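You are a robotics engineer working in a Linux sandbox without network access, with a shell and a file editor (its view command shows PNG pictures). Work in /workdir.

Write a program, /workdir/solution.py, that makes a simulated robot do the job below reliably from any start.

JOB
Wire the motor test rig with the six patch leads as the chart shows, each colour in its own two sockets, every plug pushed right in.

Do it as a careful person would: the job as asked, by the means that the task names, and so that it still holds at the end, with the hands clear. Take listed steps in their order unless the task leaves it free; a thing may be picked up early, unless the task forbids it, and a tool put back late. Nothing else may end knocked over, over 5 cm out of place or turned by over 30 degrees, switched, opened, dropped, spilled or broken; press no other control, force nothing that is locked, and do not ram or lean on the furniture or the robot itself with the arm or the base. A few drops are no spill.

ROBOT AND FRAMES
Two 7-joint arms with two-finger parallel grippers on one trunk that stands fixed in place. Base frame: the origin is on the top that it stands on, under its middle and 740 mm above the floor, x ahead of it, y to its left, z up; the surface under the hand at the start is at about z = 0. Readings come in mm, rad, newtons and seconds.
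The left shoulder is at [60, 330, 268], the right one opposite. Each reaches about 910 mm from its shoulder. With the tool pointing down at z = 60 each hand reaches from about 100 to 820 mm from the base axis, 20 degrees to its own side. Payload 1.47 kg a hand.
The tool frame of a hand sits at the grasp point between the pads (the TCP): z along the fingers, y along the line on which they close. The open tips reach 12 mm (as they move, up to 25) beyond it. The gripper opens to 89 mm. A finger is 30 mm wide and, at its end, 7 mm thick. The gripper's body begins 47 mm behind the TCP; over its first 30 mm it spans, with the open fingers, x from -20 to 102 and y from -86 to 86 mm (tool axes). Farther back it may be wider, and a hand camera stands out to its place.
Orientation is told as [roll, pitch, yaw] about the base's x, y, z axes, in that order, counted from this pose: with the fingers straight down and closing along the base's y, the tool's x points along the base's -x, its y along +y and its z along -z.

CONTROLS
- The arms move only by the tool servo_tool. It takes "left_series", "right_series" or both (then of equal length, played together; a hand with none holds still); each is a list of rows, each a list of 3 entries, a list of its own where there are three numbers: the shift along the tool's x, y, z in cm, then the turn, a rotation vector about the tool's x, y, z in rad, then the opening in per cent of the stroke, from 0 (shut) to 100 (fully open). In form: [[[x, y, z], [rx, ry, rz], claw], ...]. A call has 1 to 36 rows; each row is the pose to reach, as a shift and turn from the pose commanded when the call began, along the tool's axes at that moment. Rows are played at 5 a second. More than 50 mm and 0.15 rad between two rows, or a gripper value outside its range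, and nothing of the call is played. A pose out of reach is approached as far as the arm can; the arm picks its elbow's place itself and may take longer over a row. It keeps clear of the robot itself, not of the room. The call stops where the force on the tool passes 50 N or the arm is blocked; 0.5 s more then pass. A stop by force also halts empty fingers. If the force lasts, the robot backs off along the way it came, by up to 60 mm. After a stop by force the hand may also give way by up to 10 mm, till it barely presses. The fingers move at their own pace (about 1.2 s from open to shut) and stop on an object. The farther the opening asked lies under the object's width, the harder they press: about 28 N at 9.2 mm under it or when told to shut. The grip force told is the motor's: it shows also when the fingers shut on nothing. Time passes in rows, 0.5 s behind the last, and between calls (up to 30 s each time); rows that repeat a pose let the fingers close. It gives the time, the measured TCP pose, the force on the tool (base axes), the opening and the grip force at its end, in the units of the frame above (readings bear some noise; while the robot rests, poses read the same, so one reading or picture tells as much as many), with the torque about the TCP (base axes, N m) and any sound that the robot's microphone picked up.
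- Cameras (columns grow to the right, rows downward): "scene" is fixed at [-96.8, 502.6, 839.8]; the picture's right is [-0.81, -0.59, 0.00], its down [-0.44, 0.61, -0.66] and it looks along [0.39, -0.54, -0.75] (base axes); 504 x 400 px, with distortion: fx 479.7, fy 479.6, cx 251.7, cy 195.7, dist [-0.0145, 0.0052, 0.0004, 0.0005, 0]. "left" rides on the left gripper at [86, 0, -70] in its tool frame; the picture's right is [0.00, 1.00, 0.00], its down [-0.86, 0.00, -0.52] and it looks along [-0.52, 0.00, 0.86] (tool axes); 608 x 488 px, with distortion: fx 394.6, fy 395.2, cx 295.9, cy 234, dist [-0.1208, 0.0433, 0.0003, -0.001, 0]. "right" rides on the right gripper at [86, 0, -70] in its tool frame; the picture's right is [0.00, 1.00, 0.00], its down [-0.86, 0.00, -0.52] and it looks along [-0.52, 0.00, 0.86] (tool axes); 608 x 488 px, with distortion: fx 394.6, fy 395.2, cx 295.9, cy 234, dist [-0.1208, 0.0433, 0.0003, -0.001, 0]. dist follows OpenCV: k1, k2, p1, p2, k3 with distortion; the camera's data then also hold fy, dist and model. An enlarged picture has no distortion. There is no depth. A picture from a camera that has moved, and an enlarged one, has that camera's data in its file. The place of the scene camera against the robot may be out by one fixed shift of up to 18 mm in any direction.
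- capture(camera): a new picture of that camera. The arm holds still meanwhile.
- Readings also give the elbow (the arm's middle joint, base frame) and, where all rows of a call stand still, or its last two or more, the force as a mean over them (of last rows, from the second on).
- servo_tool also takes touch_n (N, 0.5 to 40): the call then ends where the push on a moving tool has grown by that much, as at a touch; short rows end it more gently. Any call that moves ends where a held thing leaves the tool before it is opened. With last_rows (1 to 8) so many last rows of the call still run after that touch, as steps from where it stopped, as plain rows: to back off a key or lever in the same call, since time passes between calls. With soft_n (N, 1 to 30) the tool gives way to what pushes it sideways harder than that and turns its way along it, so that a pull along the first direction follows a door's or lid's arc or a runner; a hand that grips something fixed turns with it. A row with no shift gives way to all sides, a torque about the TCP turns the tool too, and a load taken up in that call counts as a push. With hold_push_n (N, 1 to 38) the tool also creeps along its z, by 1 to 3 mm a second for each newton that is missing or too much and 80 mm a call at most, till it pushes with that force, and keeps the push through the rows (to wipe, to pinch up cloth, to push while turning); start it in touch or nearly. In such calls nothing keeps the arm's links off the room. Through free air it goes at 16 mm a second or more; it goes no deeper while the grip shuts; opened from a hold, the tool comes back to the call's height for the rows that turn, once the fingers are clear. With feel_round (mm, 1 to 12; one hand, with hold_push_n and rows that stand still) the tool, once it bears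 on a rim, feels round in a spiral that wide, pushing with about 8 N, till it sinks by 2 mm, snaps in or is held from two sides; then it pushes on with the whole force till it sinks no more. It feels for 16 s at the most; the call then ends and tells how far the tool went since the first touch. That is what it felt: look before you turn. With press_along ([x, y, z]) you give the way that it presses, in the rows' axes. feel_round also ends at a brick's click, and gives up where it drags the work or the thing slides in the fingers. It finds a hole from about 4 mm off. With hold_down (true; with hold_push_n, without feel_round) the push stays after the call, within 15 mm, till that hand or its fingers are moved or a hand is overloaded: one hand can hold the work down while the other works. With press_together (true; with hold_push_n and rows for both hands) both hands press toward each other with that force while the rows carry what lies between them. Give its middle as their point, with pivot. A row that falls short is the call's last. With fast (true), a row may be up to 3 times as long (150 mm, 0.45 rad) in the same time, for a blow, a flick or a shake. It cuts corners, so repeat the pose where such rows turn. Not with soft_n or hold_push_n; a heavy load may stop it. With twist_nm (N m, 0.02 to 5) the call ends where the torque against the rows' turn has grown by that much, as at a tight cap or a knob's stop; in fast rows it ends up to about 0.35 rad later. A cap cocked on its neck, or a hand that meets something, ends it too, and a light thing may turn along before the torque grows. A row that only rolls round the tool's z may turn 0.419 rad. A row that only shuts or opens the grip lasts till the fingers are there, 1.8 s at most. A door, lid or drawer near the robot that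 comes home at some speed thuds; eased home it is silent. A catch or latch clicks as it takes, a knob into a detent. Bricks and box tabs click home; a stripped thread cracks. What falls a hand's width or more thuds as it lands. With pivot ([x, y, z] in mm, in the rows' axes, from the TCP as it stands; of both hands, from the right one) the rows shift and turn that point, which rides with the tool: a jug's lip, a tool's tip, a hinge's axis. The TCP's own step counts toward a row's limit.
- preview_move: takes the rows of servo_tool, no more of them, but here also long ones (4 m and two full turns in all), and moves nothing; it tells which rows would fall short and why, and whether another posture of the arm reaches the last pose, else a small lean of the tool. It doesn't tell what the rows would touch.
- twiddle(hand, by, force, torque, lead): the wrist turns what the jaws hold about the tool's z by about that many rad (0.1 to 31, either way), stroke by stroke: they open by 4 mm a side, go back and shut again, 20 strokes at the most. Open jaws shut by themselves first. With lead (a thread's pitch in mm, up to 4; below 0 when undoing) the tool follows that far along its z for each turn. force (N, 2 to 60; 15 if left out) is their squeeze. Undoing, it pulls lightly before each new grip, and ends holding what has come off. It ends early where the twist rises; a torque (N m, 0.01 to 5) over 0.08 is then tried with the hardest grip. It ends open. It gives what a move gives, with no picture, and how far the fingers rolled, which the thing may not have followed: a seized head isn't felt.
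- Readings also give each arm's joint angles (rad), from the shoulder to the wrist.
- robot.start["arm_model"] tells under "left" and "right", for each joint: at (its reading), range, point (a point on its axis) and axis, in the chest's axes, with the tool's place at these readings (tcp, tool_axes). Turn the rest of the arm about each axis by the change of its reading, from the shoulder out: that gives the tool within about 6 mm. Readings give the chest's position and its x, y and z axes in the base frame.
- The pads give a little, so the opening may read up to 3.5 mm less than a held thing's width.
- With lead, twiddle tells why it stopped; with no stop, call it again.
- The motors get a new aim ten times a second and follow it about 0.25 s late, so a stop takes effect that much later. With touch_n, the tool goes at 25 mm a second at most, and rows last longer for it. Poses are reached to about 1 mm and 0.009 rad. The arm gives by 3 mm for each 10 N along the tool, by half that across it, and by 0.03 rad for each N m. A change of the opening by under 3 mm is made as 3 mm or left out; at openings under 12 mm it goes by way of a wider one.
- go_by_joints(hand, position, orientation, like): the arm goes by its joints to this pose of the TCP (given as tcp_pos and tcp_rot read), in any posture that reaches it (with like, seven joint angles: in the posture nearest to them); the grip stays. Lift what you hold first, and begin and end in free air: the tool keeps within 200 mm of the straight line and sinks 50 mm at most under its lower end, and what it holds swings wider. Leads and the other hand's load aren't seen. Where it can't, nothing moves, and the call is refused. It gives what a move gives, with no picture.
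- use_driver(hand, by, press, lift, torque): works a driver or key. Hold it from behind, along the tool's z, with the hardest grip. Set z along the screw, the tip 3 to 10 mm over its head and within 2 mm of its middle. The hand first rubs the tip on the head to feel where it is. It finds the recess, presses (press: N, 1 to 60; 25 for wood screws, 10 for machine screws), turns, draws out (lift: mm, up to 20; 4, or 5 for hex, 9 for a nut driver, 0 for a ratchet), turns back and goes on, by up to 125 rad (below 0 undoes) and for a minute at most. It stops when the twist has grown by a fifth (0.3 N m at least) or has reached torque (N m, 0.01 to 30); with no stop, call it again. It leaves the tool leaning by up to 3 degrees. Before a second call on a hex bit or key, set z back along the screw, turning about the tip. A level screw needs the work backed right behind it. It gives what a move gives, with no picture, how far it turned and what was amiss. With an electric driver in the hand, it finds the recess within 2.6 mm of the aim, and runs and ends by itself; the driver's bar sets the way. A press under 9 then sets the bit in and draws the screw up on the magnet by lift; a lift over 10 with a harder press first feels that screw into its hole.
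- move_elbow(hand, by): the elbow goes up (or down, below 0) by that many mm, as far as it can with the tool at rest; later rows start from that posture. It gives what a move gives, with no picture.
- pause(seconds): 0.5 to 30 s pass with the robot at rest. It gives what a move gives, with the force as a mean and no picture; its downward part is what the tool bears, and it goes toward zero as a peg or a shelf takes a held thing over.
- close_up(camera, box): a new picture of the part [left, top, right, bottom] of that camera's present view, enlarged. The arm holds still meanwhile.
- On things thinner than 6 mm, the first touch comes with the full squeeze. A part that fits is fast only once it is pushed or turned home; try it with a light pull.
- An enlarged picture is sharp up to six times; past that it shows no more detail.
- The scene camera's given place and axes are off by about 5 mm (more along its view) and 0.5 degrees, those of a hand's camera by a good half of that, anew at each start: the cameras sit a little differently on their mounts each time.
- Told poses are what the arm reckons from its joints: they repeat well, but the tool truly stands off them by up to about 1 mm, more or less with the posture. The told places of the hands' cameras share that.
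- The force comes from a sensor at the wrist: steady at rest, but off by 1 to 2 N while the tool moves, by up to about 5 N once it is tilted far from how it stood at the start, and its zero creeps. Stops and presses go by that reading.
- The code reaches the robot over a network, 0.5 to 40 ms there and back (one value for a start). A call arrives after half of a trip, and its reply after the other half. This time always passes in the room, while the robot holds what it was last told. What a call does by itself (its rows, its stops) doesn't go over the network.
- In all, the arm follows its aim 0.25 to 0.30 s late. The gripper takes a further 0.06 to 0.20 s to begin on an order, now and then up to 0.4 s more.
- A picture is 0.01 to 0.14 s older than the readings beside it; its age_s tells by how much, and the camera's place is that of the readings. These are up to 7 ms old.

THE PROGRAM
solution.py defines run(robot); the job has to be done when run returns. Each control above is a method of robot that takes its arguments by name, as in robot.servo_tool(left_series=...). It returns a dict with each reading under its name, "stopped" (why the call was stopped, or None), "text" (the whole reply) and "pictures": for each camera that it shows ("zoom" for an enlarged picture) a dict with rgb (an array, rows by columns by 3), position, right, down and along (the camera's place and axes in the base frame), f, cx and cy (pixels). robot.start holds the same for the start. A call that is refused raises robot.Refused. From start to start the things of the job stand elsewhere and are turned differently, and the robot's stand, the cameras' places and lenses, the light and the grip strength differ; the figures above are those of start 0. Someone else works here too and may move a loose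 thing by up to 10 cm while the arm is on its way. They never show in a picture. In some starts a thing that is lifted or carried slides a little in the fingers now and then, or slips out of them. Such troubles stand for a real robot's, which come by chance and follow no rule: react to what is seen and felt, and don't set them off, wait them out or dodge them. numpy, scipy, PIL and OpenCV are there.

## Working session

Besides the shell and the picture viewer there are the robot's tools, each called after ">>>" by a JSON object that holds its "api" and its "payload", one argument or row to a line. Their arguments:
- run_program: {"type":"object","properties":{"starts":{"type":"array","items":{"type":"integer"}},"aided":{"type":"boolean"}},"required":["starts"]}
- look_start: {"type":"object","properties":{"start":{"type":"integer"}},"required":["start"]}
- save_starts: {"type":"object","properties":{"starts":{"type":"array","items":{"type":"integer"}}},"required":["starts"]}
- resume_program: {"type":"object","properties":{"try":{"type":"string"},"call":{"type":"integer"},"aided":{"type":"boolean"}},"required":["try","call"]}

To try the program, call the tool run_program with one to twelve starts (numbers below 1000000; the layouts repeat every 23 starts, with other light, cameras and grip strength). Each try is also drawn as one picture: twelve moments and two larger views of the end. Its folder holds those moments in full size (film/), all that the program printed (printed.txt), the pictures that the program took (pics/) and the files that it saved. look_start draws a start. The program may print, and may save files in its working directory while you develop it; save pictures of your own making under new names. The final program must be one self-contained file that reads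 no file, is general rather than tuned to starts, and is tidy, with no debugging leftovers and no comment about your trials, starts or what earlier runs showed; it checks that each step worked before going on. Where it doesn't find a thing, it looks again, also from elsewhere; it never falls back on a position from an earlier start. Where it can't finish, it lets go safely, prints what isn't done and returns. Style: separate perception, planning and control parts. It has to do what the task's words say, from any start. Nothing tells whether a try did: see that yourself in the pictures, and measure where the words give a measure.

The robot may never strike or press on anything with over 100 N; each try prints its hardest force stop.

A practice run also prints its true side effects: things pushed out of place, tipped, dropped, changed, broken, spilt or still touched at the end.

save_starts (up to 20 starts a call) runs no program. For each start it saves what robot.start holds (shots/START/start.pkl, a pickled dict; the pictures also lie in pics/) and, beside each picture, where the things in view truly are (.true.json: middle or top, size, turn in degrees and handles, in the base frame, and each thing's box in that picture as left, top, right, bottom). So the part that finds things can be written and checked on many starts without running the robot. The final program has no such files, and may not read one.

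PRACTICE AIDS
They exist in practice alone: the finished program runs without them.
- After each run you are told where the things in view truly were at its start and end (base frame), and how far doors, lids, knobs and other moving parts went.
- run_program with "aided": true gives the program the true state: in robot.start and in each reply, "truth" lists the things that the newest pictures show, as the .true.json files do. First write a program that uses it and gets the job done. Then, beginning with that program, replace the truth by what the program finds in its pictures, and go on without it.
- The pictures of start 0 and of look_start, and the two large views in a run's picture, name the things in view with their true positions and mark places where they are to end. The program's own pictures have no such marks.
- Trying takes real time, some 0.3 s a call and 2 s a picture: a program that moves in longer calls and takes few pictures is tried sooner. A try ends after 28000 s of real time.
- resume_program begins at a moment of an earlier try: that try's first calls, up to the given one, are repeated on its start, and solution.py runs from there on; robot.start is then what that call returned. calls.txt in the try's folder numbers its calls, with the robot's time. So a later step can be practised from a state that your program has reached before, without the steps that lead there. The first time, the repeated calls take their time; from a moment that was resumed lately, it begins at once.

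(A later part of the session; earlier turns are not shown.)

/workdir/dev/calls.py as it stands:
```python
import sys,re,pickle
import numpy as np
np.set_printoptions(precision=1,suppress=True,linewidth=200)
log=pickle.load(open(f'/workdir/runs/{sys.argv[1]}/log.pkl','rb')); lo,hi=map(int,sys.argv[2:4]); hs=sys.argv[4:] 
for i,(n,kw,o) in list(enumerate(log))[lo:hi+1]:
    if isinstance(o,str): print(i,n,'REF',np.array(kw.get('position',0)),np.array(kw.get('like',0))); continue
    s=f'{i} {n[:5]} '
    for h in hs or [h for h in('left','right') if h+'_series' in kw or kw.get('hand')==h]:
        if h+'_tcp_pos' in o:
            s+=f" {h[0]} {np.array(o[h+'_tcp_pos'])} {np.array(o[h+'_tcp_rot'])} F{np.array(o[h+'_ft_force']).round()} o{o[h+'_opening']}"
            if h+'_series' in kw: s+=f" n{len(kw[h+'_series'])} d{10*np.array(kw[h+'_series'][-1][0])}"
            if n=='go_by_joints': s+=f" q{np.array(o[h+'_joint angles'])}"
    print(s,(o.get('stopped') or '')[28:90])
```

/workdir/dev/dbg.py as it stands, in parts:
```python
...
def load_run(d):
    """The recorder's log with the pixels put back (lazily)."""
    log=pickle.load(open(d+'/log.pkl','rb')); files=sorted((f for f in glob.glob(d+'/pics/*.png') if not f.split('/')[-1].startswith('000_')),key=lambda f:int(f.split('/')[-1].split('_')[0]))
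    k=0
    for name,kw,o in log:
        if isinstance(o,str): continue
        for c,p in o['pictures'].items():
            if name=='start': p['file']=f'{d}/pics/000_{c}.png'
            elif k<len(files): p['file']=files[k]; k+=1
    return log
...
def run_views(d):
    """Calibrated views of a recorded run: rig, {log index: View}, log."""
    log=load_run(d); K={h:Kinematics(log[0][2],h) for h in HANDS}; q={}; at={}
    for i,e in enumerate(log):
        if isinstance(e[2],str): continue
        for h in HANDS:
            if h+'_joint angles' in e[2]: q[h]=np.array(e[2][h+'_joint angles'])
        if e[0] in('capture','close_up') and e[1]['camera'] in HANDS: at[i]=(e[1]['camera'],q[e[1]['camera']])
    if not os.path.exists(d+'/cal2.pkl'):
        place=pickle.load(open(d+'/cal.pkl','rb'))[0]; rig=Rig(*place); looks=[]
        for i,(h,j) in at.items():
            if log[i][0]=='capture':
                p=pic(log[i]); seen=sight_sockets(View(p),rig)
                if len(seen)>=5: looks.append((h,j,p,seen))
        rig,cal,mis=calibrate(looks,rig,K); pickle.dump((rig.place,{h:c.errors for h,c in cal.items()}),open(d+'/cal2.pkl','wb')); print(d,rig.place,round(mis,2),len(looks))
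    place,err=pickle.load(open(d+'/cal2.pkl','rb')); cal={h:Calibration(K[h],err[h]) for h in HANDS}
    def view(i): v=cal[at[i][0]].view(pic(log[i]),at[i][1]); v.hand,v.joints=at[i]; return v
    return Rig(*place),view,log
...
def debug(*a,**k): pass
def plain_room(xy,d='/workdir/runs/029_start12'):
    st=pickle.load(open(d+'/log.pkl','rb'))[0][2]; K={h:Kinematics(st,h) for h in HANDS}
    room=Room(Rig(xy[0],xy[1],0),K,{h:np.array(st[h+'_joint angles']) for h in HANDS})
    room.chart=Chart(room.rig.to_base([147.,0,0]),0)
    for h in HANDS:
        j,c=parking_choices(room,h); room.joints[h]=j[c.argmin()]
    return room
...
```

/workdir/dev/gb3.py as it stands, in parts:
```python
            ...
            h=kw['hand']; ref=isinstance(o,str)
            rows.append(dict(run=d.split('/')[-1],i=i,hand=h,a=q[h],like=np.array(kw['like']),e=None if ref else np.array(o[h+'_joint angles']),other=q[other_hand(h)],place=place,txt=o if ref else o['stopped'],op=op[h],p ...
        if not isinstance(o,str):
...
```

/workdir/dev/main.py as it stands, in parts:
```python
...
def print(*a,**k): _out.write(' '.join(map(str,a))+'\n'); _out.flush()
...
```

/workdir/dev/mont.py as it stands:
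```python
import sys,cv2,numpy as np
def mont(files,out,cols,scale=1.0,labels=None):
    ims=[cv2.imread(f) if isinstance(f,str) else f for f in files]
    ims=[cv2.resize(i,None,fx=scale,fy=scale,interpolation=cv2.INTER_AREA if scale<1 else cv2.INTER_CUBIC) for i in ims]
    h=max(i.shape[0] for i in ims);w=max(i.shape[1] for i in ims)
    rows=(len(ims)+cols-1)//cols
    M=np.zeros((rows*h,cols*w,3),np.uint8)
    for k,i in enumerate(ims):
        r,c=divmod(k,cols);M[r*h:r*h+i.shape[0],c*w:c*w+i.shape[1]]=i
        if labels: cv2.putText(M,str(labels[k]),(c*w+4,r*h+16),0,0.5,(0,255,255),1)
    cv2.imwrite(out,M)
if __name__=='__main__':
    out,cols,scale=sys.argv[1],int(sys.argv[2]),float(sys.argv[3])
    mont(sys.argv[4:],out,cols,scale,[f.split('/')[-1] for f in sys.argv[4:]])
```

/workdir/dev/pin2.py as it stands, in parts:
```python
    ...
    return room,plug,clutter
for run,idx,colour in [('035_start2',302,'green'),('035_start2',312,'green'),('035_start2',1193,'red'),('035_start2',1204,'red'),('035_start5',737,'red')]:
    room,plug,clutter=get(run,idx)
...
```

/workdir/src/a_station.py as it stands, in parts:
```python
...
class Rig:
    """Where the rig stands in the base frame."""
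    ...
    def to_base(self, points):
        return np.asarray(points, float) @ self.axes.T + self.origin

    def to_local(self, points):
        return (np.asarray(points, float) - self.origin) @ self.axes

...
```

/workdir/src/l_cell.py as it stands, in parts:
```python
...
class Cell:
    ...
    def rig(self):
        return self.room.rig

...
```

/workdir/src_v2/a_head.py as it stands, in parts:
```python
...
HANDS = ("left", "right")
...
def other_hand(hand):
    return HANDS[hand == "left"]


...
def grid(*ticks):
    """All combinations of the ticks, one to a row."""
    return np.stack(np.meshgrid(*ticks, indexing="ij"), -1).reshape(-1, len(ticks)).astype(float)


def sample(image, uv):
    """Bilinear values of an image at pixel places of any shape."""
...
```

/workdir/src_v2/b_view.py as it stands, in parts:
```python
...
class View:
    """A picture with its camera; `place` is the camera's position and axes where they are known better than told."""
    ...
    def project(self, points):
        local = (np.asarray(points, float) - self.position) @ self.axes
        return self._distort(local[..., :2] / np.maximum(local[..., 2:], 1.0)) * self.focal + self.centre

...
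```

View /workdir/view/a.png

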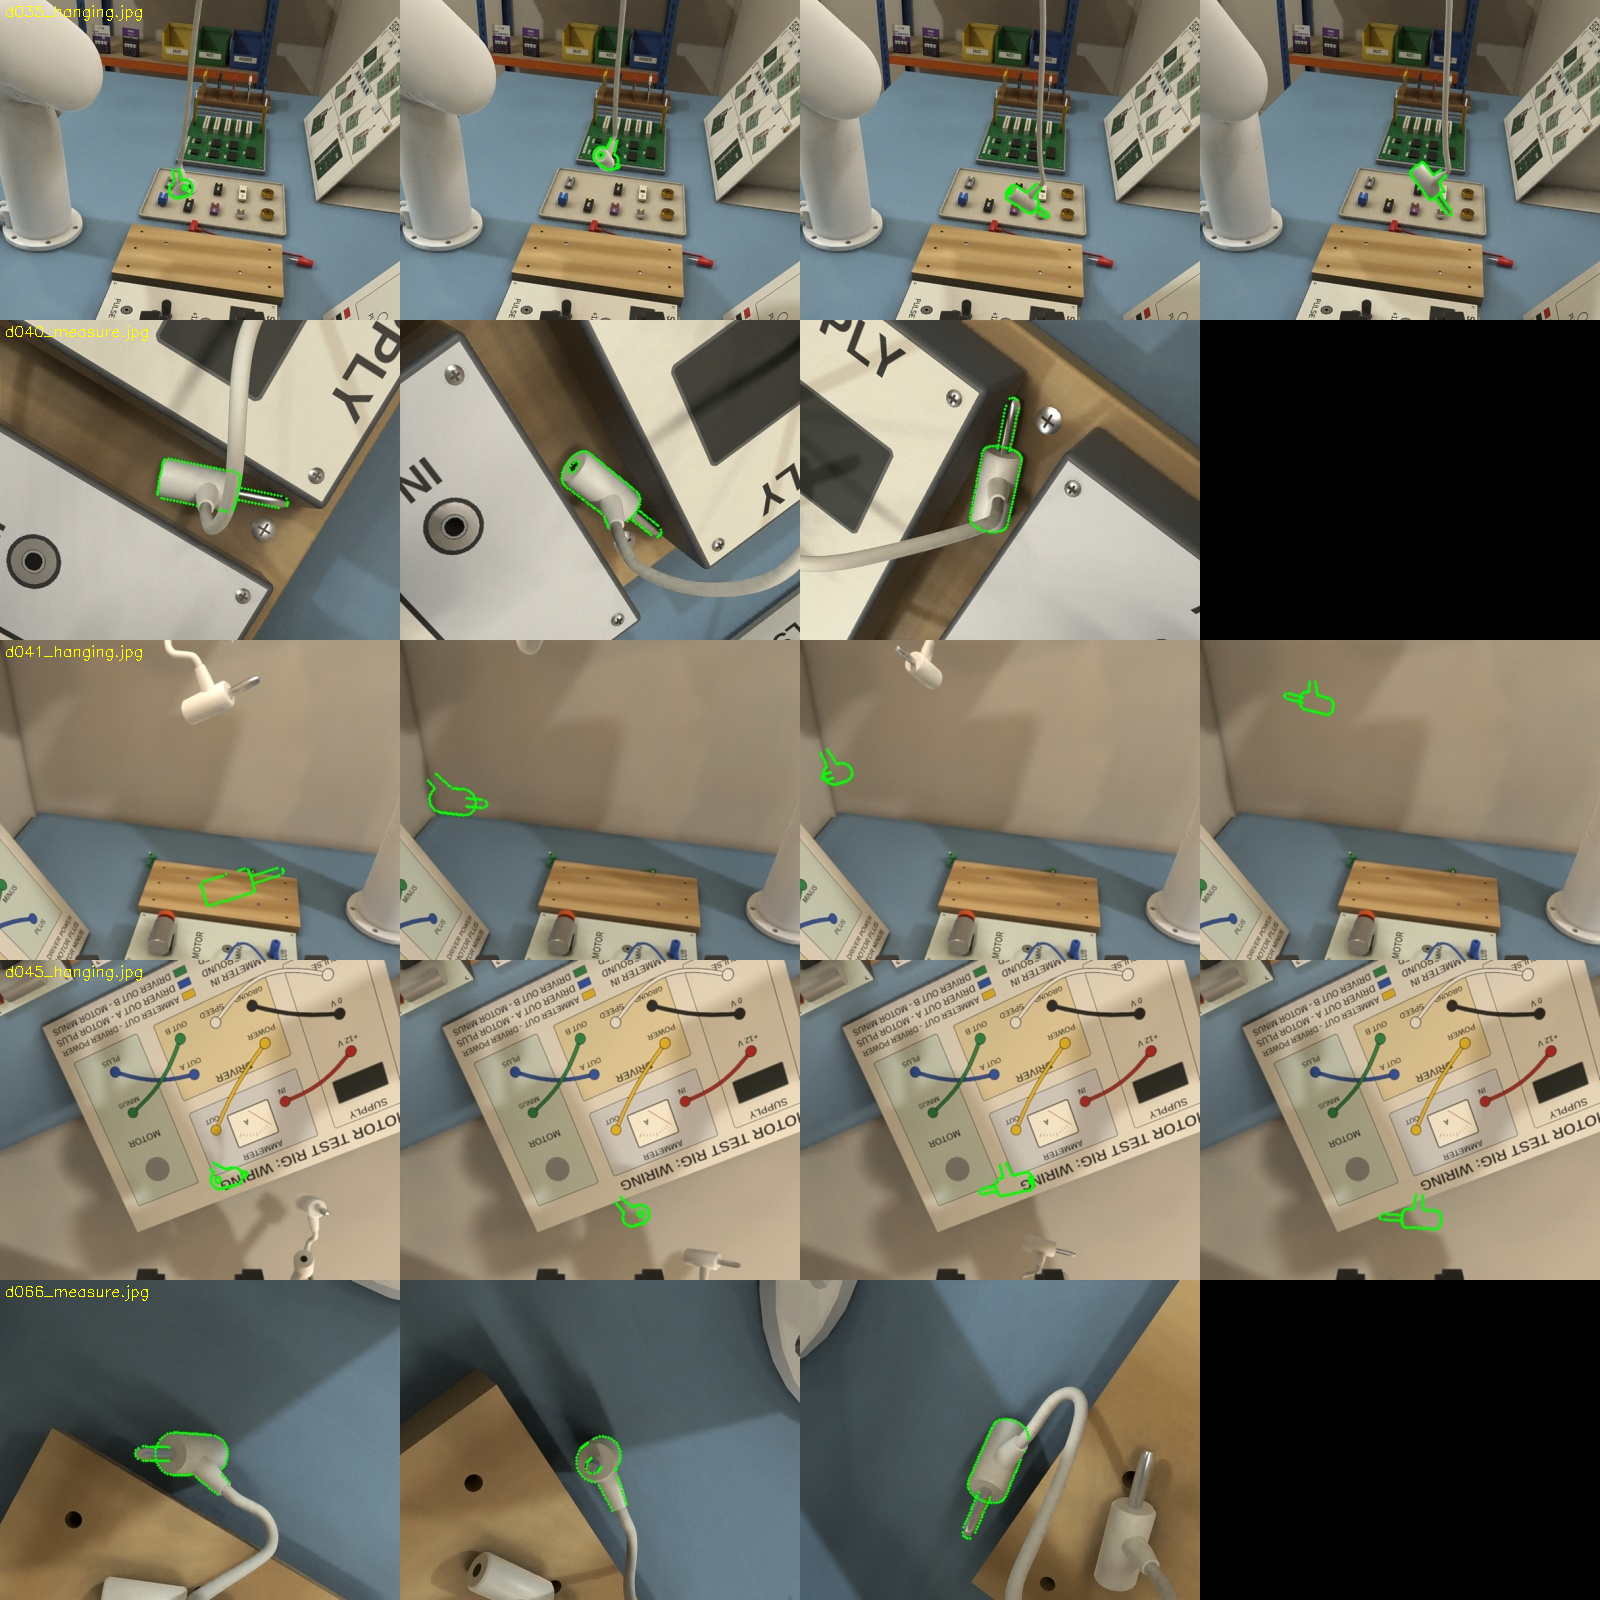

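```bash
cd /workdir/dev; cat > nb.py <<'E'
from dbg import *
ims=[]
for run in ['035_start2','035_start5','034_start10','034_start18','034_start14','034_start20']:
    d='/workdir/runs/'+run; rig,view,log=run_views(d)
    best=None
    for i,e in enumerate(log[:700]):
        if e[0] in('close_up','capture') and e[1]['camera'] in HANDS:
            p=list(e[2]['pictures'].values())[0]
            pts=rig.to_base([[150,390,0],[330,390,0],[150,520,0],[250,420,100]])
            rel=pts-np.array(p['position']); z=rel@np.array(p['along']); u=p['f']*(rel@np.array(p['right']))/z+p['cx']; v=p['f']*(rel@np.array(p['down']))/z+p['cy']
            n=((z>0)&(u>0)&(u<608)&(v>0)&(v<400)).sum(); s=n+p['f']/z.mean()/10
            if best is None or s>best[0]: best=(s,i)
    v=view(best[1]); im=v.rgb[...,::-1].copy()
    for x in range(100,401,50):
        for y in range(350,601,50):
            u=v.project(rig.to_base([[x,y,0]]))[0]
            if np.abs(u).max()<3000: cv2.circle(im,(int(u[0]),int(u[1])),2,(0,0,255),-1); cv2.putText(im,f'{x},{y}',(int(u[0])+2,int(u[1])),0,0.3,(0,0,255))
    cv2.putText(im,f'{run} {best[1]}',(5,15),0,0.5,(0,255,255)); ims.append(cv2.resize(im,(608,488)))
cv2.imwrite('/workdir/view/a.png',np.vstack([np.hstack(ims[:3]),np.hstack(ims[3:])]))
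E
python3 nb.py
```

```text
(no output)
```

View /workdir/view/a.png

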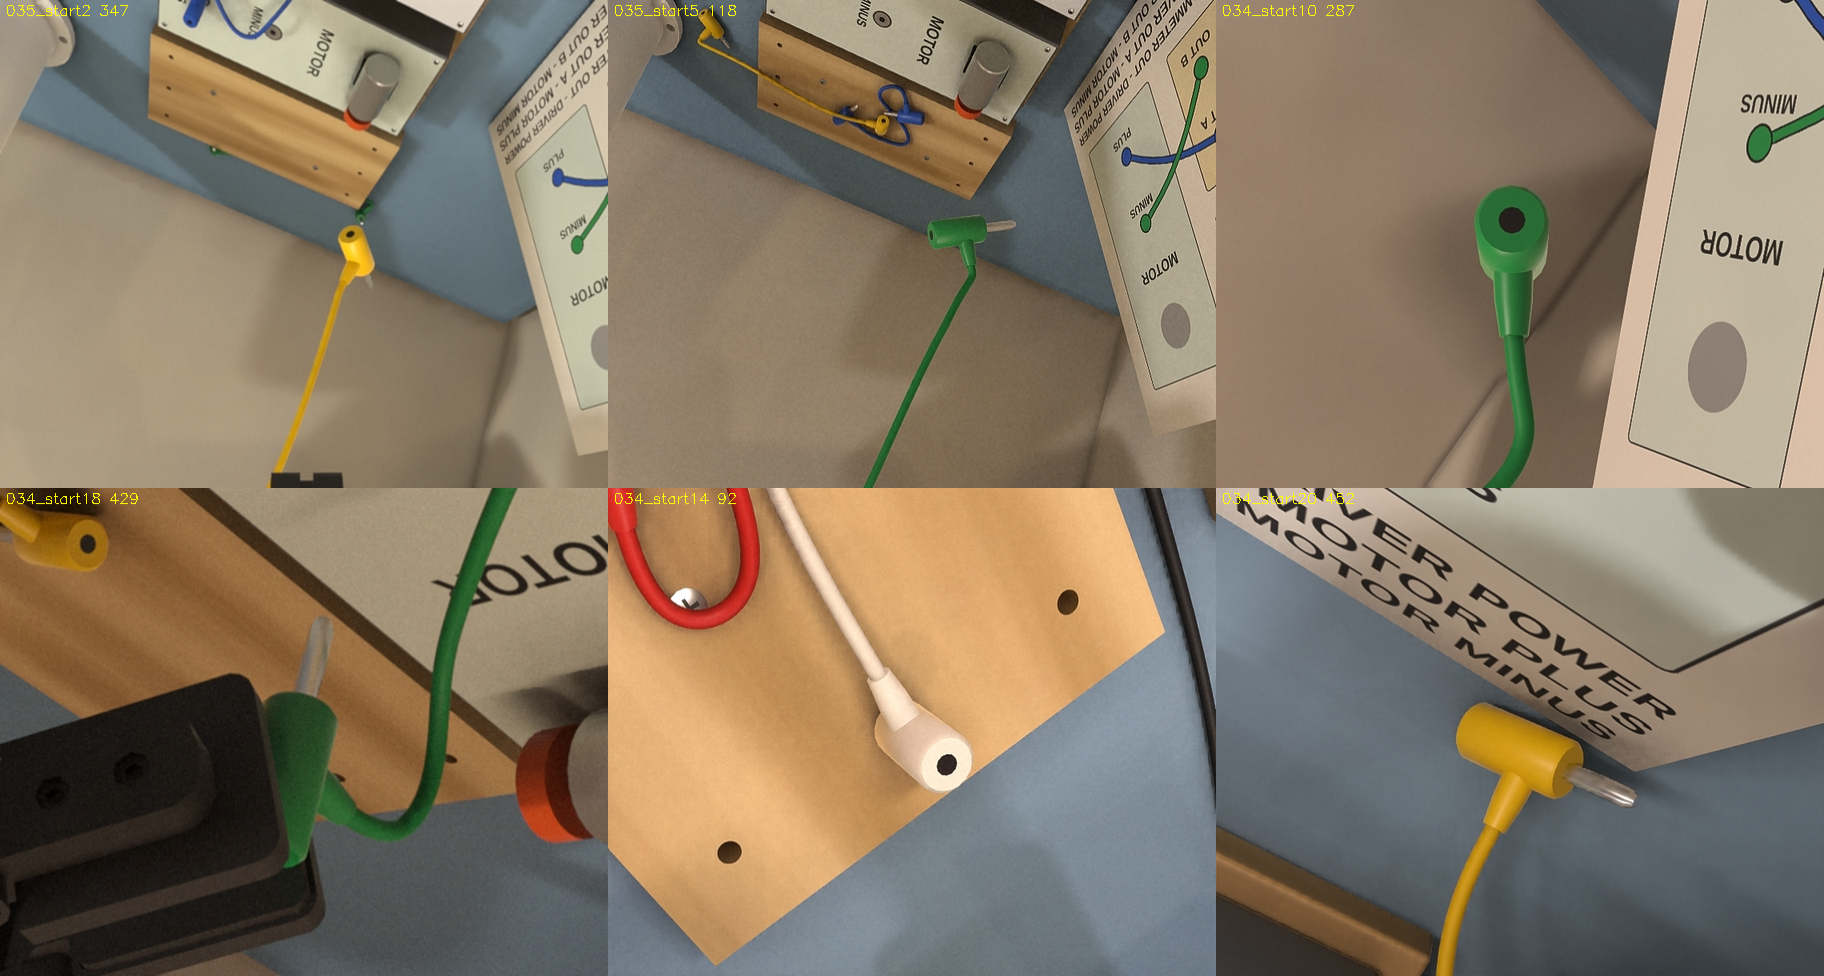

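```bash
cd /workdir/dev; ls ../shots | tr '\n' ' '; cat > nb.py <<'E'
from dbg import *
ims=[]
for run in ['035_start2','035_start5','035_start4','034_start10','034_start18','034_start14','034_start20','034_start1']:
    d='/workdir/runs/'+run; rig,view,log=run_views(d)
    best=None
    for i,e in enumerate(log):
        if e[0] in('close_up','capture') and e[1]['camera'] in HANDS:
            p=list(e[2]['pictures'].values())[0]
            pts=rig.to_base([[150,390,0],[330,390,0],[150,520,0],[250,420,100],[200,450,0]])
            rel=pts-np.array(p['position']); z=rel@np.array(p['along']); u=p['f']*(rel@np.array(p['right']))/z+p['cx']; v=p['f']*(rel@np.array(p['down']))/z+p['cy']
            n=((z>100)&(u>0)&(u<608)&(v>0)&(v<450)).sum(); s=n+(p['f']/z.mean()/10 if n>2 else 0)
            if best is None or s>best[0]: best=(s,i)
    v=view(best[1]); im=v.rgb[...,::-1].copy()
    for x in range(100,401,50):
        for y in range(350,601,50):
            u=v.project(rig.to_base([[x,y,0]]))[0]
            if np.abs(u).max()<3000: cv2.circle(im,(int(u[0]),int(u[1])),2,(0,0,255),-1); cv2.putText(im,f'{x},{y}',(int(u[0])+2,int(u[1])),0,0.3,(0,0,255))
    cv2.putText(im,f'{run} {best[1]}',(5,15),0,0.5,(0,255,255)); ims.append(cv2.resize(im,(608,488)))
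cv2.imwrite('/workdir/view/a.png',np.vstack([np.hstack(ims[:3]),np.hstack(ims[3:6])]))
E
python3 nb.py
```

```text
0 1 10 11 12 13 14 15 16 17 18 19 2 20 21 22 3 4 5 6 7 8 9 
```

View /workdir/view/a.png

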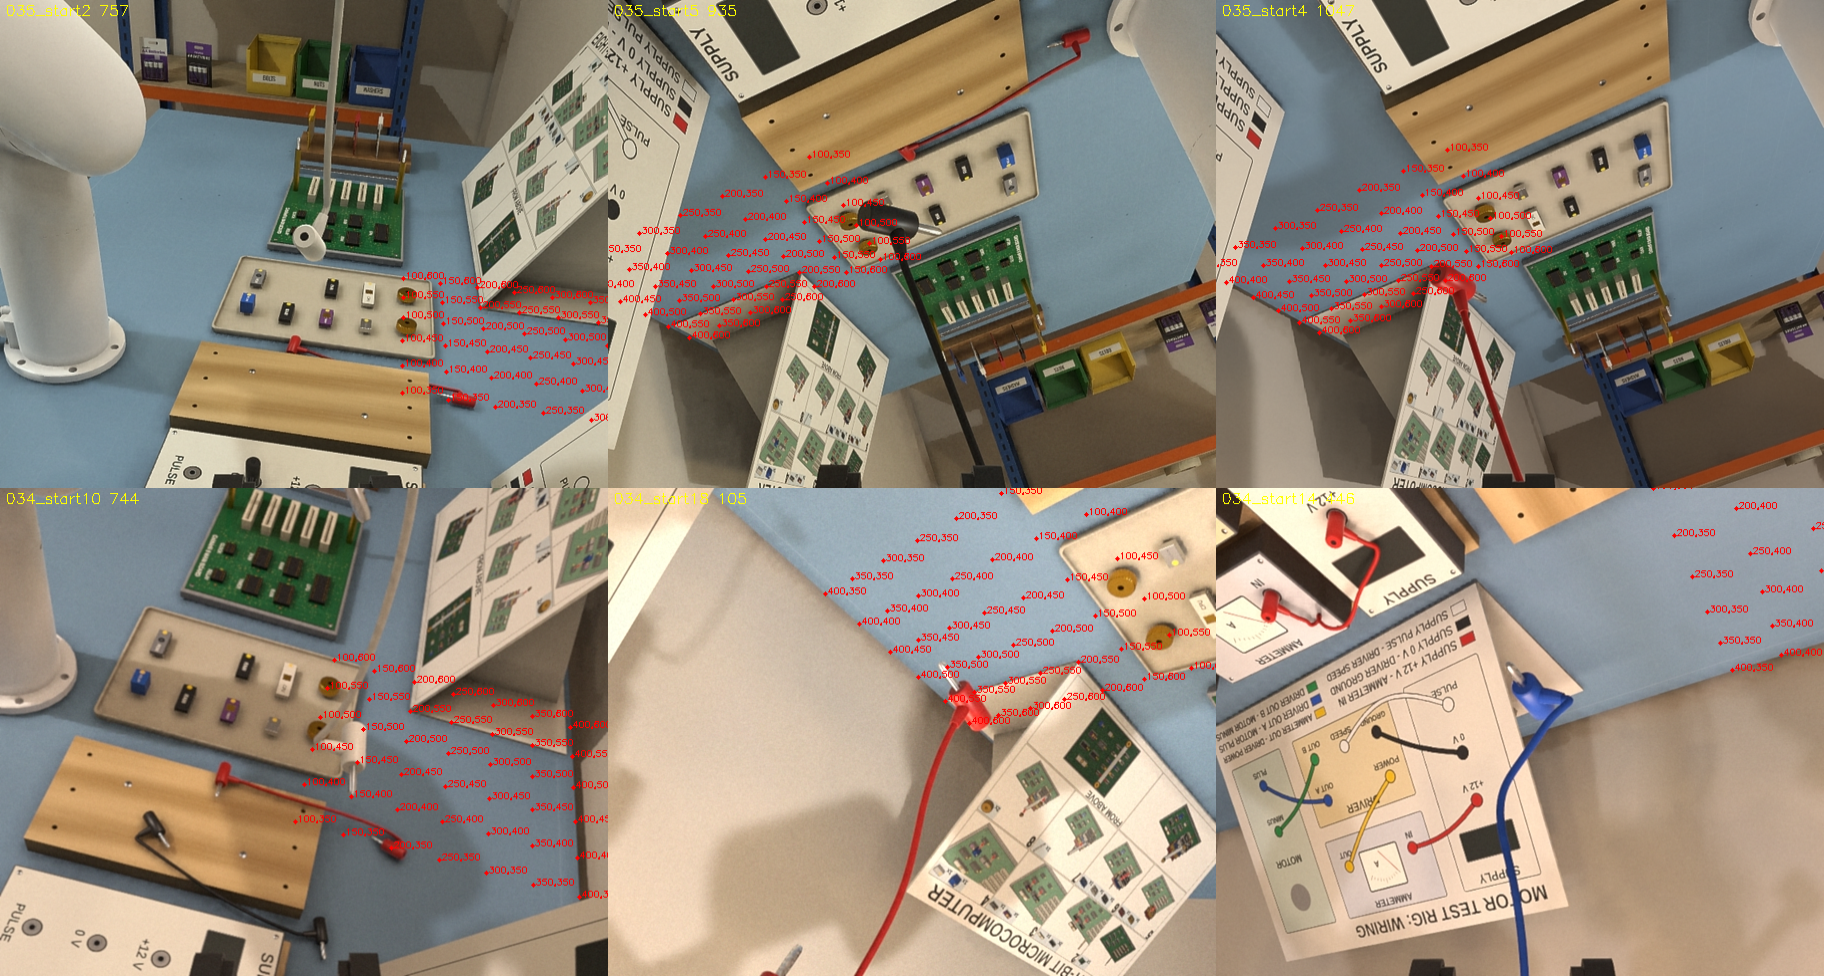

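```bash
cd /workdir/dev; cat > nb2.py <<'E'
from dbg import *
XY={**dict.fromkeys([0,1,2,4,5,7,8,13,19],(330,-15)),3:(330,-65),9:(330,-65),**dict.fromkeys([6,11,17,21],(330,-115)),10:(280,-115),20:(280,-165),18:(330,-215),22:(330,-215),**dict.fromkeys([12,15,16],(280,-265)),14:(330,-315)}
ims=[]
for s in range(23):
    st=pickle.load(open(f'/workdir/shots/{s}/start.pkl','rb')); v=View(st['pictures']['scene']); rig=Rig(*XY[s],0)
    g=grid(np.arange(420,-240,-2.),np.arange(680,-520,-2.),[10.]); uv=v.project(rig.to_base(g)).reshape(330,600,2).astype(np.float32)
    im=cv2.remap(v.rgb[...,::-1].copy(),uv[...,0],uv[...,1],cv2.INTER_LINEAR)[:,:230].copy()
    cv2.rectangle(im,(0,0),((680-535)//2,(420-185)//2),(0,0,255),1); cv2.putText(im,str(s),(200,15),0,0.5,(0,255,255)); ims.append(im)
ims.append(ims[0]*0)
cv2.imwrite('/workdir/view/a.png',np.vstack([np.hstack(ims[k:k+8]) for k in (0,8,16)]))
rig,view,log=run_views('/workdir/runs/035_start5')
for idx in (737,1027):
  ids=[i for i in range(idx,idx-16,-1) if log[i][0]=='close_up'][:3]; vs=[view(i) for i in ids]
  for z in (0,4,6,8,10,12):
    out=[]
    for v in vs:
        ys=np.arange(396,416,0.25); g=grid(np.arange(-25,-8,1.),ys,[z]); a=sample(v.rgb[...,0].astype(np.float32),v.project(rig.to_base(g))).reshape(-1,len(ys)).mean(0)
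        out.append((float(ys[np.argmax(np.diff(a))]),float(ys[a.argmax()])))
    print(z,out,[rig.to_local(v.position).round() for v in vs] if z==0 else '')
E
python3 nb2.py
```

```text
0 [(414.25, 415.75), (407.0, 408.75), (410.25, 412.25)] [array([ 76., 317., 188.]), array([-60., 473., 187.]), array([  9., 391., 215.])]
4 [(412.25, 413.75), (408.5, 410.0), (410.0, 411.75)] 
6 [(411.25, 412.75), (409.25, 410.75), (409.75, 411.75)] 
8 [(410.25, 411.75), (410.0, 411.5), (409.75, 411.25)] 
10 [(409.0, 410.75), (410.5, 412.0), (409.5, 411.25)] 
12 [(408.0, 409.75), (411.25, 412.75), (409.25, 411.0)] 
0 [(410.75, 415.75), (407.25, 408.75), (410.25, 412.5)] [array([ 77., 315., 188.]), array([-60., 472., 187.]), array([ 10., 391., 215.])]
4 [(412.0, 413.75), (408.5, 410.0), (409.75, 412.25)] 
6 [(411.0, 412.75), (409.25, 410.75), (410.25, 412.0)] 
8 [(410.0, 411.5), (410.0, 411.5), (409.5, 411.75)] 
10 [(408.75, 410.5), (410.75, 412.25), (409.25, 411.5)] 
12 [(404.5, 415.75), (411.25, 412.75), (409.0, 411.25)] 
```

View /workdir/view/a.png

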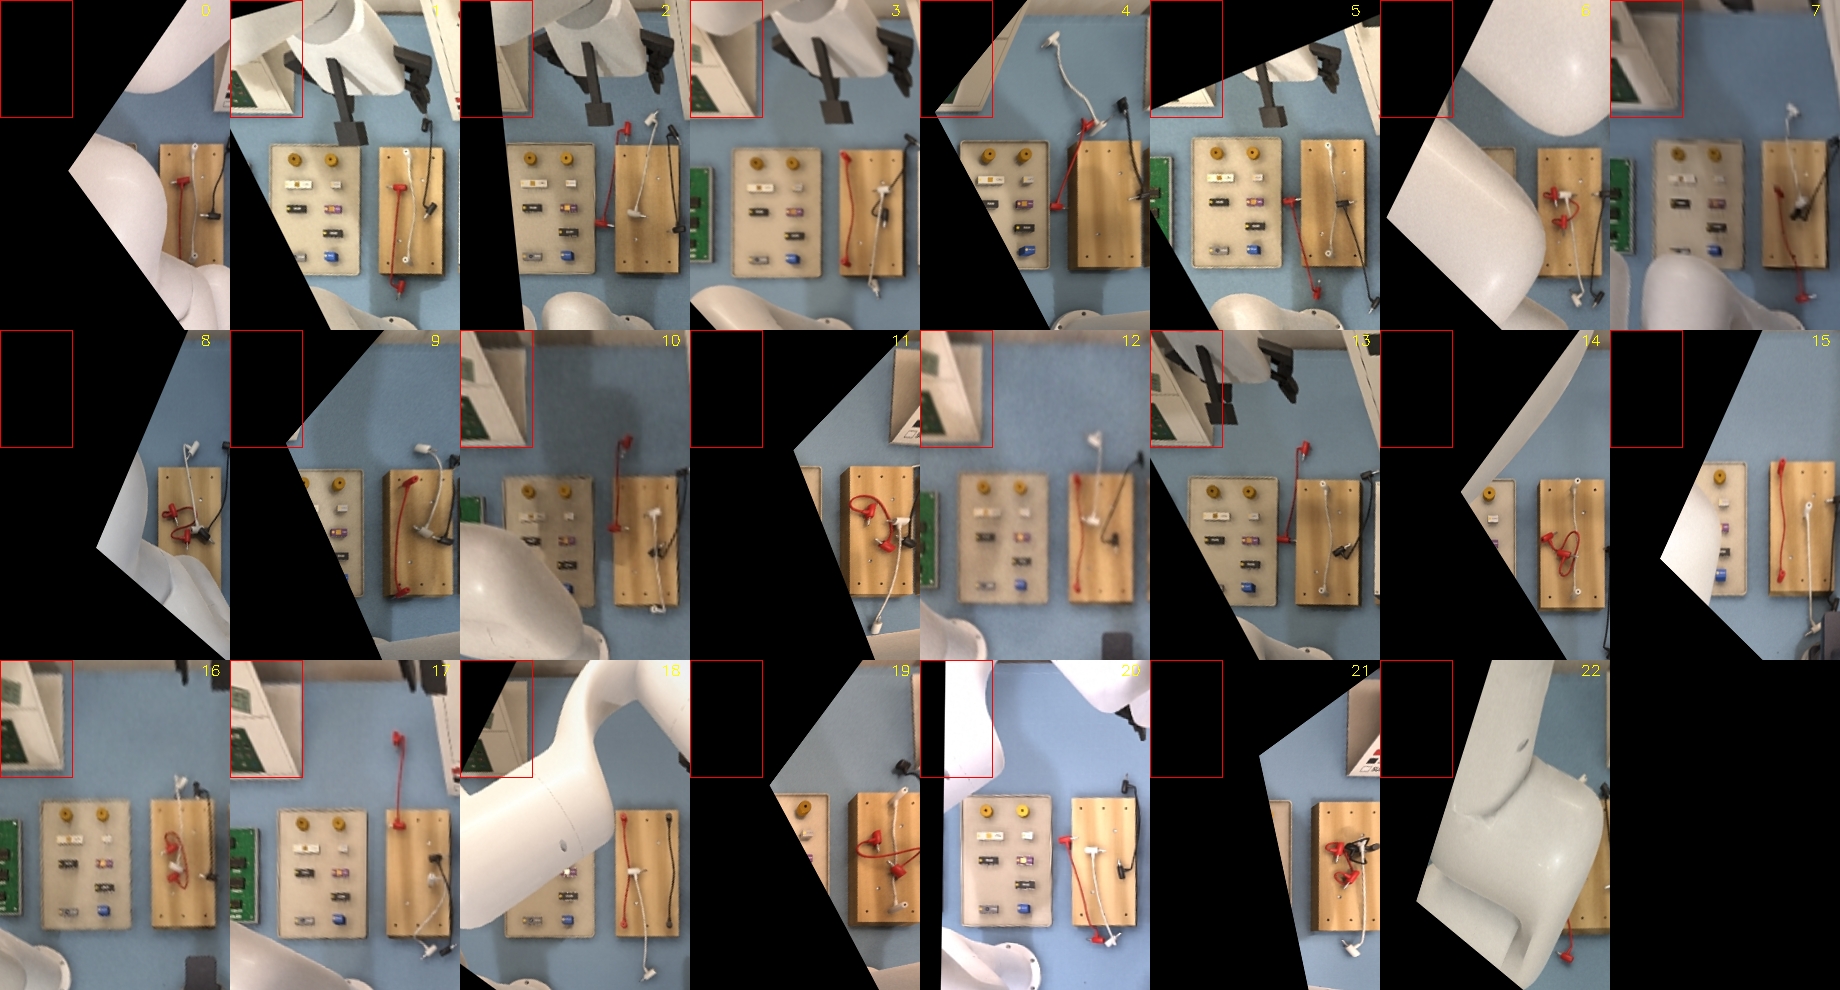

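```bash
cd /workdir; for s in 2 4 5; do grep -E "descent|depth|feel|stood|IN |press" runs/035_start$s/dbg.txt | sed 's/\[[0-9]* [0-9]*s\] //' | tr '\n' ';' | sed 's/descent/\ndescent/g' | sed -E 's/\[[^]]*\]//g' | cut -c1-150; echo; done; python3 dev/calls.py 035_start2 163 184 left right | cut -c1-200
```

```text
descent 5.3 7 1 ;depth 4.2 of 12.5 ;stood 7.3 ;IN blue PLUS ;press -3.3 ;
descent 2.8 3 1 ;depth 5.0 of 14.5 ;stood 9.4 ;IN blue PLUS ;press 0.0 ;depth 6.7 of 14.5 ;stood 11.4 ;IN blue OUT A ;press -0.2 ;
descent 3.2 16 1 ;depth 5.4 of 14.5 ;stood 11.5 ;IN yellow POWER ;press -0.1 ;depth 0.8 of 14.2 ;feel 8.8   ;stood 8.7 ;IN yellow OUT ;press 0.1 ;
descent 2.1 16 1 ;depth 6.0 of 14.5 ;stood 7.8 ;IN black GROUND ;press -3.9 ;
descent 1.9 15 1 ;depth 8.1 of 14.5 ;stood 11.2 ;IN black GROUND ;press 0.3 ;depth 5.7 of 13.1 ;stood 9.5 ;IN black 0 V ;press -0.1 ;


descent 7.6 8 1 ;depth 8.0 of 11.8 ;stood 9.3 ;IN blue OUT A ;press 1.5 ;depth 4.6 of 10.9 ;stood 9.0 ;IN blue PLUS ;press 0.1 ;depth 6.0 of 14.5 ;sto
descent 3.7 13 1 ;depth 8.7 of 13.8 ;stood 11.1 ;IN blue OUT A ;press 0.0 ;depth 4.5 of 14.5 ;stood 8.3 ;IN blue PLUS ;press -0.2 ;
descent 2.3 16 1 ;depth 3.5 of 14.2 ;feel 12.7   ;stood 12.7 ;IN black GROUND ;press -0.1 ;depth 4.8 of 11.7 ;stood 7.9 ;IN black 0 V ;press 0.2 ;
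descent 3.1 16 3 ;depth 1.4 of 14.5 ;feel 10.7   ;stood 10.7 ;IN green MINUS ;press -0.1 ;depth 6.8 of 13.4 ;stood 10.0 ;IN green OUT B ;press -0.3 ;
descent 2.3 16 1 ;depth 5.8 of 14.5 ;stood 10.4 ;IN yellow OUT ;press -0.1 ;depth 1.1 of 14.5 ;feel 9.9   ;stood 9.9 ;IN yellow POWER ;press -0.1 ;
descent 1.1 16 1 ;depth 3.4 of 14.5 ;feel 13.1   ;stood 13.1 ;IN white PULSE ;press -0.3 ;depth 1.4 of 14.5 ;feel 10.3   ;stood 10.3 ;IN white SPEED ;
descent 0.8 12 1 ;depth 4.0 of 14.5 ;feel 13.2   ;stood 13.2 ;IN red +12 V ;press -0.3 ;depth 7.0 of 13.7 ;stood 9.8 ;IN red IN ;press -0.1 ;SEATED IN


descent 0.8 16 1 ;
descent 1.5 14 1 ;depth -0.3 of 14.5 ;feel 9.5   ;stood 9.5 ;IN green MINUS ;press 0.2 ;depth 5.5 of 14.5 ;stood 8.3 ;IN green OUT B ;press -0.4 ;
descent 2.8 16 7 ;depth 5.3 of 14.5 ;stood 9.3 ;IN blue OUT A ;press -3.6 ;
descent 2.6 16 7 ;depth 1.0 of 14.5 ;feel 11.9   ;stood 11.9 ;IN blue OUT A ;press -0.4 ;depth 5.3 of 11.2 ;stood 8.8 ;IN blue PLUS ;press 0.2 ;
descent 2.6 15 1 ;depth 1.4 of 14.5 ;feel 11.0   ;stood 11.0 ;IN yellow OUT ;press 0.1 ;depth 5.9 of 14.5 ;stood 9.2 ;IN yellow POWER ;press -0.5 ;
descent 1.3 16 1 ;depth 1.8 of 14.5 ;feel 11.9   ;stood 11.9 ;IN white SPEED ;press 0.4 ;depth 6.8 of 14.5 ;stood 10.5 ;IN white PULSE ;press -0.3 ;
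descent 3.2 16 2 ;depth 5.2 of 14.5 ;stood 8.2 ;IN black GROUND ;press 0.2 ;depth 5.5 of 14.5 ;stood 8.7 ;IN black 0 V ;press -0.6 ;

163 servo  l [399.3  51.7 452.4] [0.  0.  2.4] F[ 0. -0. -0.] o11.5 r [367.6  43.4 278. ] [-1.6 -1.3  3.1] F[ 0.  0. -0.] o11.5 n1 d[0. 0. 0.] 
164 servo  l [398.4 143.4 404.8] [ 0.2 -0.1 -2.8] F[ 0. -0.  0.] o11.5 n14 d[-65.8 -64.3  47.3] r [367.6  43.4 278. ] [-1.6 -1.3  3.1] F[ 0. -0. -0.] o11.5 n14 d[-0. -0. -0.] 
165 servo  l [349.9 150.8 269.6] [ 0.1 -0.4 -1.7] F[ 0. -0.  0.] o11.5 n14 d[-35.5 -48.8 130.4] r [345.5  -5.2 245.8] [-1.5 -1.   3. ] F[ 0.  0. -0.] o11.5 n14 d[ 24.7  24.2 -50.6] 
166 servo  l [304.3  67.3 196.3] [-0.  -0.5 -1.6] F[ 0. -0.  0.] o11.5 n14 d[-52.7 -37.2 102. ] r [310.4 -83.  199.4] [-1.1  0.3 -2.8] F[ 0.  1. -0.] o11.5 n14 d[ 31.3  48.7 -78.7] 
167 servo  l [263.5 -15.9 136.4] [ 0.  -0.5 -1.6] F[ 1. -0.  0.] o11.5 n14 d[-49.2 -40.7  89.5] r [ 276.8 -159.4  142.5] [-0.   1.  -0.8] F[ 0.  1. -0.] o11.5 n14 d[-75.2  56.  -35.9] 
168 servo  l [251.3 -39.8 120.8] [ 0.  -0.4 -1.6] F[ 0. -0.  0.] o11.5 n2 d[-14.6 -11.9  24.6] r [ 264.4 -182.3  127.2] [-0.   1.  -0.8] F[-0.  0.  0.] o11.5 n2 d[-17.6 -25.    2.7] 
169 servo  l [251.5 -40.  120.8] [ 0.  -0.4 -1.6] F[ 0. -1. -1.] o11.5 r [ 265.1 -182.6   85.2] [-0.   1.  -0.8] F[0. 2. 1.] o11.5 n3 d[-35.2   0.3  24. ] 
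170 servo  l [251.2 -40.7 120. ] [ 0.  -0.4 -1.6] F[ 0. -2. -1.] o11.5 r [ 264.6 -182.1   77.4] [-0.   1.  -0.8] F[0. 3. 1.] o11.5 n11 d[-13.2  -0.1   9.1] ): the force on the tool changed by as much 
171 servo  l [251.2 -40.7 120. ] [ 0.  -0.4 -1.6] F[ 0. -2. -1.] o11.5 r [ 264.7 -181.8   76.4] [-0.   1.  -0.8] F[1. 4. 2.] o11.5 n1 d[-1.1  0.4  1.3] 
172 servo  l [251.1 -40.8 120. ] [ 0.  -0.4 -1.6] F[ 0. -3. -1.] o11.5 r [ 265.  -181.4   74.7] [-0.   1.  -0.8] F[0. 2. 4.] o11.5 n1 d[-1.5  0.9  1.8] 
173 servo  l [251.1 -40.9 119.9] [ 0.  -0.4 -1.6] F[ 0. -3. -2.] o11.5 r [ 265.1 -181.5   73.8] [-0.   1.  -0.8] F[-1.  1.  7.] o11.5 n1 d[-1.4 -0.1  1. ] 
174 servo  l [251.1 -40.9 119.9] [ 0.  -0.4 -1.6] F[ 0. -3. -1.] o11.5 r [ 265.1 -181.5   73.6] [-0.   1.  -0.8] F[-1.  1.  7.] o11.5 n1 d[-0.6 -0.4  0.6] 
175 servo  l [251.1 -40.8 119.9] [ 0.  -0.4 -1.6] F[ 0. -3. -1.] o11.5 r [ 264.9 -181.5   74.3] [-0.   1.  -0.8] F[1. 2. 3.] o11.5 n1 d[ 1.8 -0.4 -1.2] 
176 servo  l [251.2 -40.7 120. ] [ 0.  -0.4 -1.6] F[ 0. -2. -1.] o11.5 r [ 263.8 -181.1   73.3] [-0.   1.  -0.8] F[0. 2. 1.] o19.7 n1 d[0. 0. 0.] 
177 servo  l [251.2 -40.3 120.4] [ 0.  -0.4 -1.6] F[ 0. -0.  0.] o11.5 r [ 264.2 -181.6  203.7] [-0.   1.  -0.8] F[-0.  0. -0.] o19.7 n6 d[106.8  -0.8 -74.2] 
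178 go_by  l [251.2 -40.3 120.4] [ 0.  -0.4 -1.6] F[ 0. -0.  0.] o11.5 q[ 0.5 -0.2  0.6  2.7  1.   0.4  1.8] r [ 227.4 -181.8  203.3] [-0.7 -0.1 -2.3] F[ 0.  1. -0.] o19.7 q[-0.1 -0.5  0.2  2.6  0.6  
179 go_by  l [251.2 -40.3 120.4] [ 0.  -0.4 -1.6] F[ 0. -0.  0.] o11.5 q[ 0.5 -0.2  0.6  2.7  1.   0.4  1.8] r [ 216.4 -186.3  200.3] [-0.5 -0.4 -2.8] F[ 0.  1. -0.] o19.7 q[-0.1 -0.6  0.3  2.7  0.5  
180 go_by  l [251.2 -40.3 120.4] [ 0.  -0.4 -1.6] F[ 0. -0.  0.] o11.5 q[ 0.5 -0.2  0.6  2.7  1.   0.4  1.8] r [ 239.3 -174.1  211.8] [ 0.2 -0.1  1.8] F[0. 0. 0.] o19.7 q[-0.1 -0.9  0.5  2.7  0.5  1.5
181 go_by  l [251.2 -40.3 120.4] [ 0.  -0.4 -1.6] F[ 1. -0.  0.] o11.5 q[ 0.5 -0.2  0.6  2.7  1.   0.4  1.8] r [ 251.8 -169.   220.4] [-0.  0.  1.] F[ 0.  1. -0.] o19.7 q[-0.1 -1.   0.6  2.7  0.5  1.4
182 servo  l [251.2 -40.3 120.4] [ 0.  -0.4 -1.6] F[ 0. -0.  0.] o11.5 r [ 251.8 -168.9  220.4] [-0.  0.  1.] F[ 0.  0. -0.] o0.0 n1 d[0. 0. 0.] 
183 servo  l [251.2 -40.3 120.5] [ 0.  -0.4 -1.6] F[ 0. -0.  0.] o11.5 r [ 251.2 -169.2  106.8] [0. 0. 1.] F[0. 0. 0.] o0.0 n6 d[  0.2   0.  113. ] 
184 servo  l [251.2 -40.4 120.4] [ 0.  -0.4 -1.6] F[ 1. -0.  0.] o11.5 r [ 251.7 -169.1   87.1] [-0. -0.  1.] F[0. 1. 0.] o0.0 n14 d[-0.2 -0.8 20.4] 
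```

```bash
cd /workdir/dev; cat > ten.py <<'E'
from dbg import *
import re,sys
for d in sorted(glob.glob('/workdir/runs/%s_start*'%sys.argv[1])):
    log=pickle.load(open(d+'/log.pkl','rb')); L=open(d+'/dbg.txt').read().split('\n'); des=None
    for k,l in enumerate(L):
        m=re.match(r'\[(\d+) \d+s\] (\w+) (.*)',l)
        if not m: continue
        i=int(m[1])
        if m[2]=='descent': des=(i,m[3])
        if m[2]=='stood' and des:
            hand='left' if 'left_series' in log[i][1] else 'right'; o=other_hand(hand)
            F=lambda j,h=o: np.array(log[j][2][h+'_ft_force'])
            two=[j for j in range(des[0],i) if 'left_series' in log[j][1] and 'right_series' in log[j][1]]
            pr=next((x.split('press')[1] for x in L[k:k+4] if '] press' in x),'')
            print(d[-7:],i,des[1][:4],'stood',m[3],'press',pr,'| hover',F(two[-1])-F(i+2),'in',F(i)-F(i+2),'open',F(i+1)-F(i+2),'own',F(i,hand)-F(i+2,hand)); des=None
E
python3 ten.py 035
```

```text
_start2 175 5.3  stood 7.3  press  -3.3  | hover [ 0.1 -0.1  0. ] in [-0.1 -2.4 -1.4] open [-0.3 -2.1 -1.4] own [1.5 1.2 2.8]
_start2 230 2.8  stood 9.4  press  0.0  | hover [ 0.2  0.1 -0.1] in [ 0.   0.  -0.2] open [ 0.  -0.2 -0.2] own [-0.5  0.3  1.2]
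_start2 375 3.2  stood 11.5  press  -0.1  | hover [0.1 0.  0. ] in [0.1 0.1 0. ] open [ 0.1 -0.1 -0.2] own [ 0.4 -1.7 -0.3]
_start2 582 2.1  stood 7.8  press  -3.9  | hover [-0.3 -0.1  0.3] in [-0.3  0.   0.1] open [-0.1  0.1  0. ] own [0.3 0.2 1.7]
_start2 631 1.9  stood 11.2  press  0.3  | hover [0.6 0.1 0. ] in [ 0.4  0.1 -0.1] open [ 0.3  0.1 -0.2] own [0.5 0.9 0.7]
_start4 141 7.6  stood 9.3  press  1.5  | hover [ 0.3 -0.2  0.3] in [0.1 0.1 0.2] open [ 0.3 -0.1  0. ] own [ 1.  -2.6 -0.1]
_start4 338 3.7  stood 11.1  press  0.0  | hover [0.1 0.  0.2] in [-0.1 -0.2 -0.1] open [ 0.  -0.2  0. ] own [ 0.5 -0.9  1. ]
_start4 473 2.3  stood 12.7  press  -0.1  | hover [ 0.2  0.  -0.2] in [-0.3  0.2 -0.1] open [-0.1  0.  -0.2] own [ 0.9 -0.9  1.2]
_start4 624 3.1  stood 10.7  press  -0.1  | hover [ 0.  -0.4  0. ] in [-0.1  0.1 -0.3] open [ 0.  -0.1 -0.2] own [ 0.  -0.1  0.7]
_start4 778 2.3  stood 10.4  press  -0.1  | hover [0.  0.2 0.1] in [-0.1 -0.5 -0.2] open [0.1 0.1 0.4] own [0.5 0.7 0.8]
_start4 940 1.1  stood 13.1  press  -0.3  | hover [-0.2 -0.3  0. ] in [-0.3 -0.4 -0.1] open [ 0.  -0.4  0.1] own [-0.1  0.4  1.1]
_start4 1097 0.8  stood 13.2  press  -0.3  | hover [0.4 0.2 0.2] in [-0.1  0.   0.2] open [ 0.  -0.1  0. ] own [0.5 0.5 1. ]
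_start5 188 1.5  stood 9.5  press  0.2  | hover [0.  0.  0.2] in [ 0.   0.  -0.1] open [ 0.   0.  -0.1] own [0.5 0.5 0.3]
_start5 315 2.8  stood 9.3  press  -3.6  | hover [-0.2 -0.1 -0.4] in [-0.1  0.2 -0.1] open [ 0.  -0.1  0. ] own [ 0.7 -0.7  1.4]
_start5 359 2.6  stood 11.9  press  -0.4  | hover [ 0.1 -0.2  0. ] in [ 0.   0.1 -0.2] open [0. 0. 0.] own [ 0.2 -0.6  1.3]
_start5 509 2.6  stood 11.0  press  0.1  | hover [-0.1  0.3 -0.5] in [ 0.   0.  -0.3] open [ 0.   0.3 -0.2] own [ 0.5 -0.1  0.6]
_start5 661 1.3  stood 11.9  press  0.4  | hover [0.  0.1 0.1] in [-0.2  0.1  0.1] open [-0.1  0.2  0.1] own [0.9 0.  0.8]
_start5 958 3.2  stood 8.2  press  0.2  | hover [ 0.2 -0.1  0.1] in [ 0.1 -0.1  0. ] open [ 0.  -0.1  0. ] own [0.9 1.2 0.7]
```

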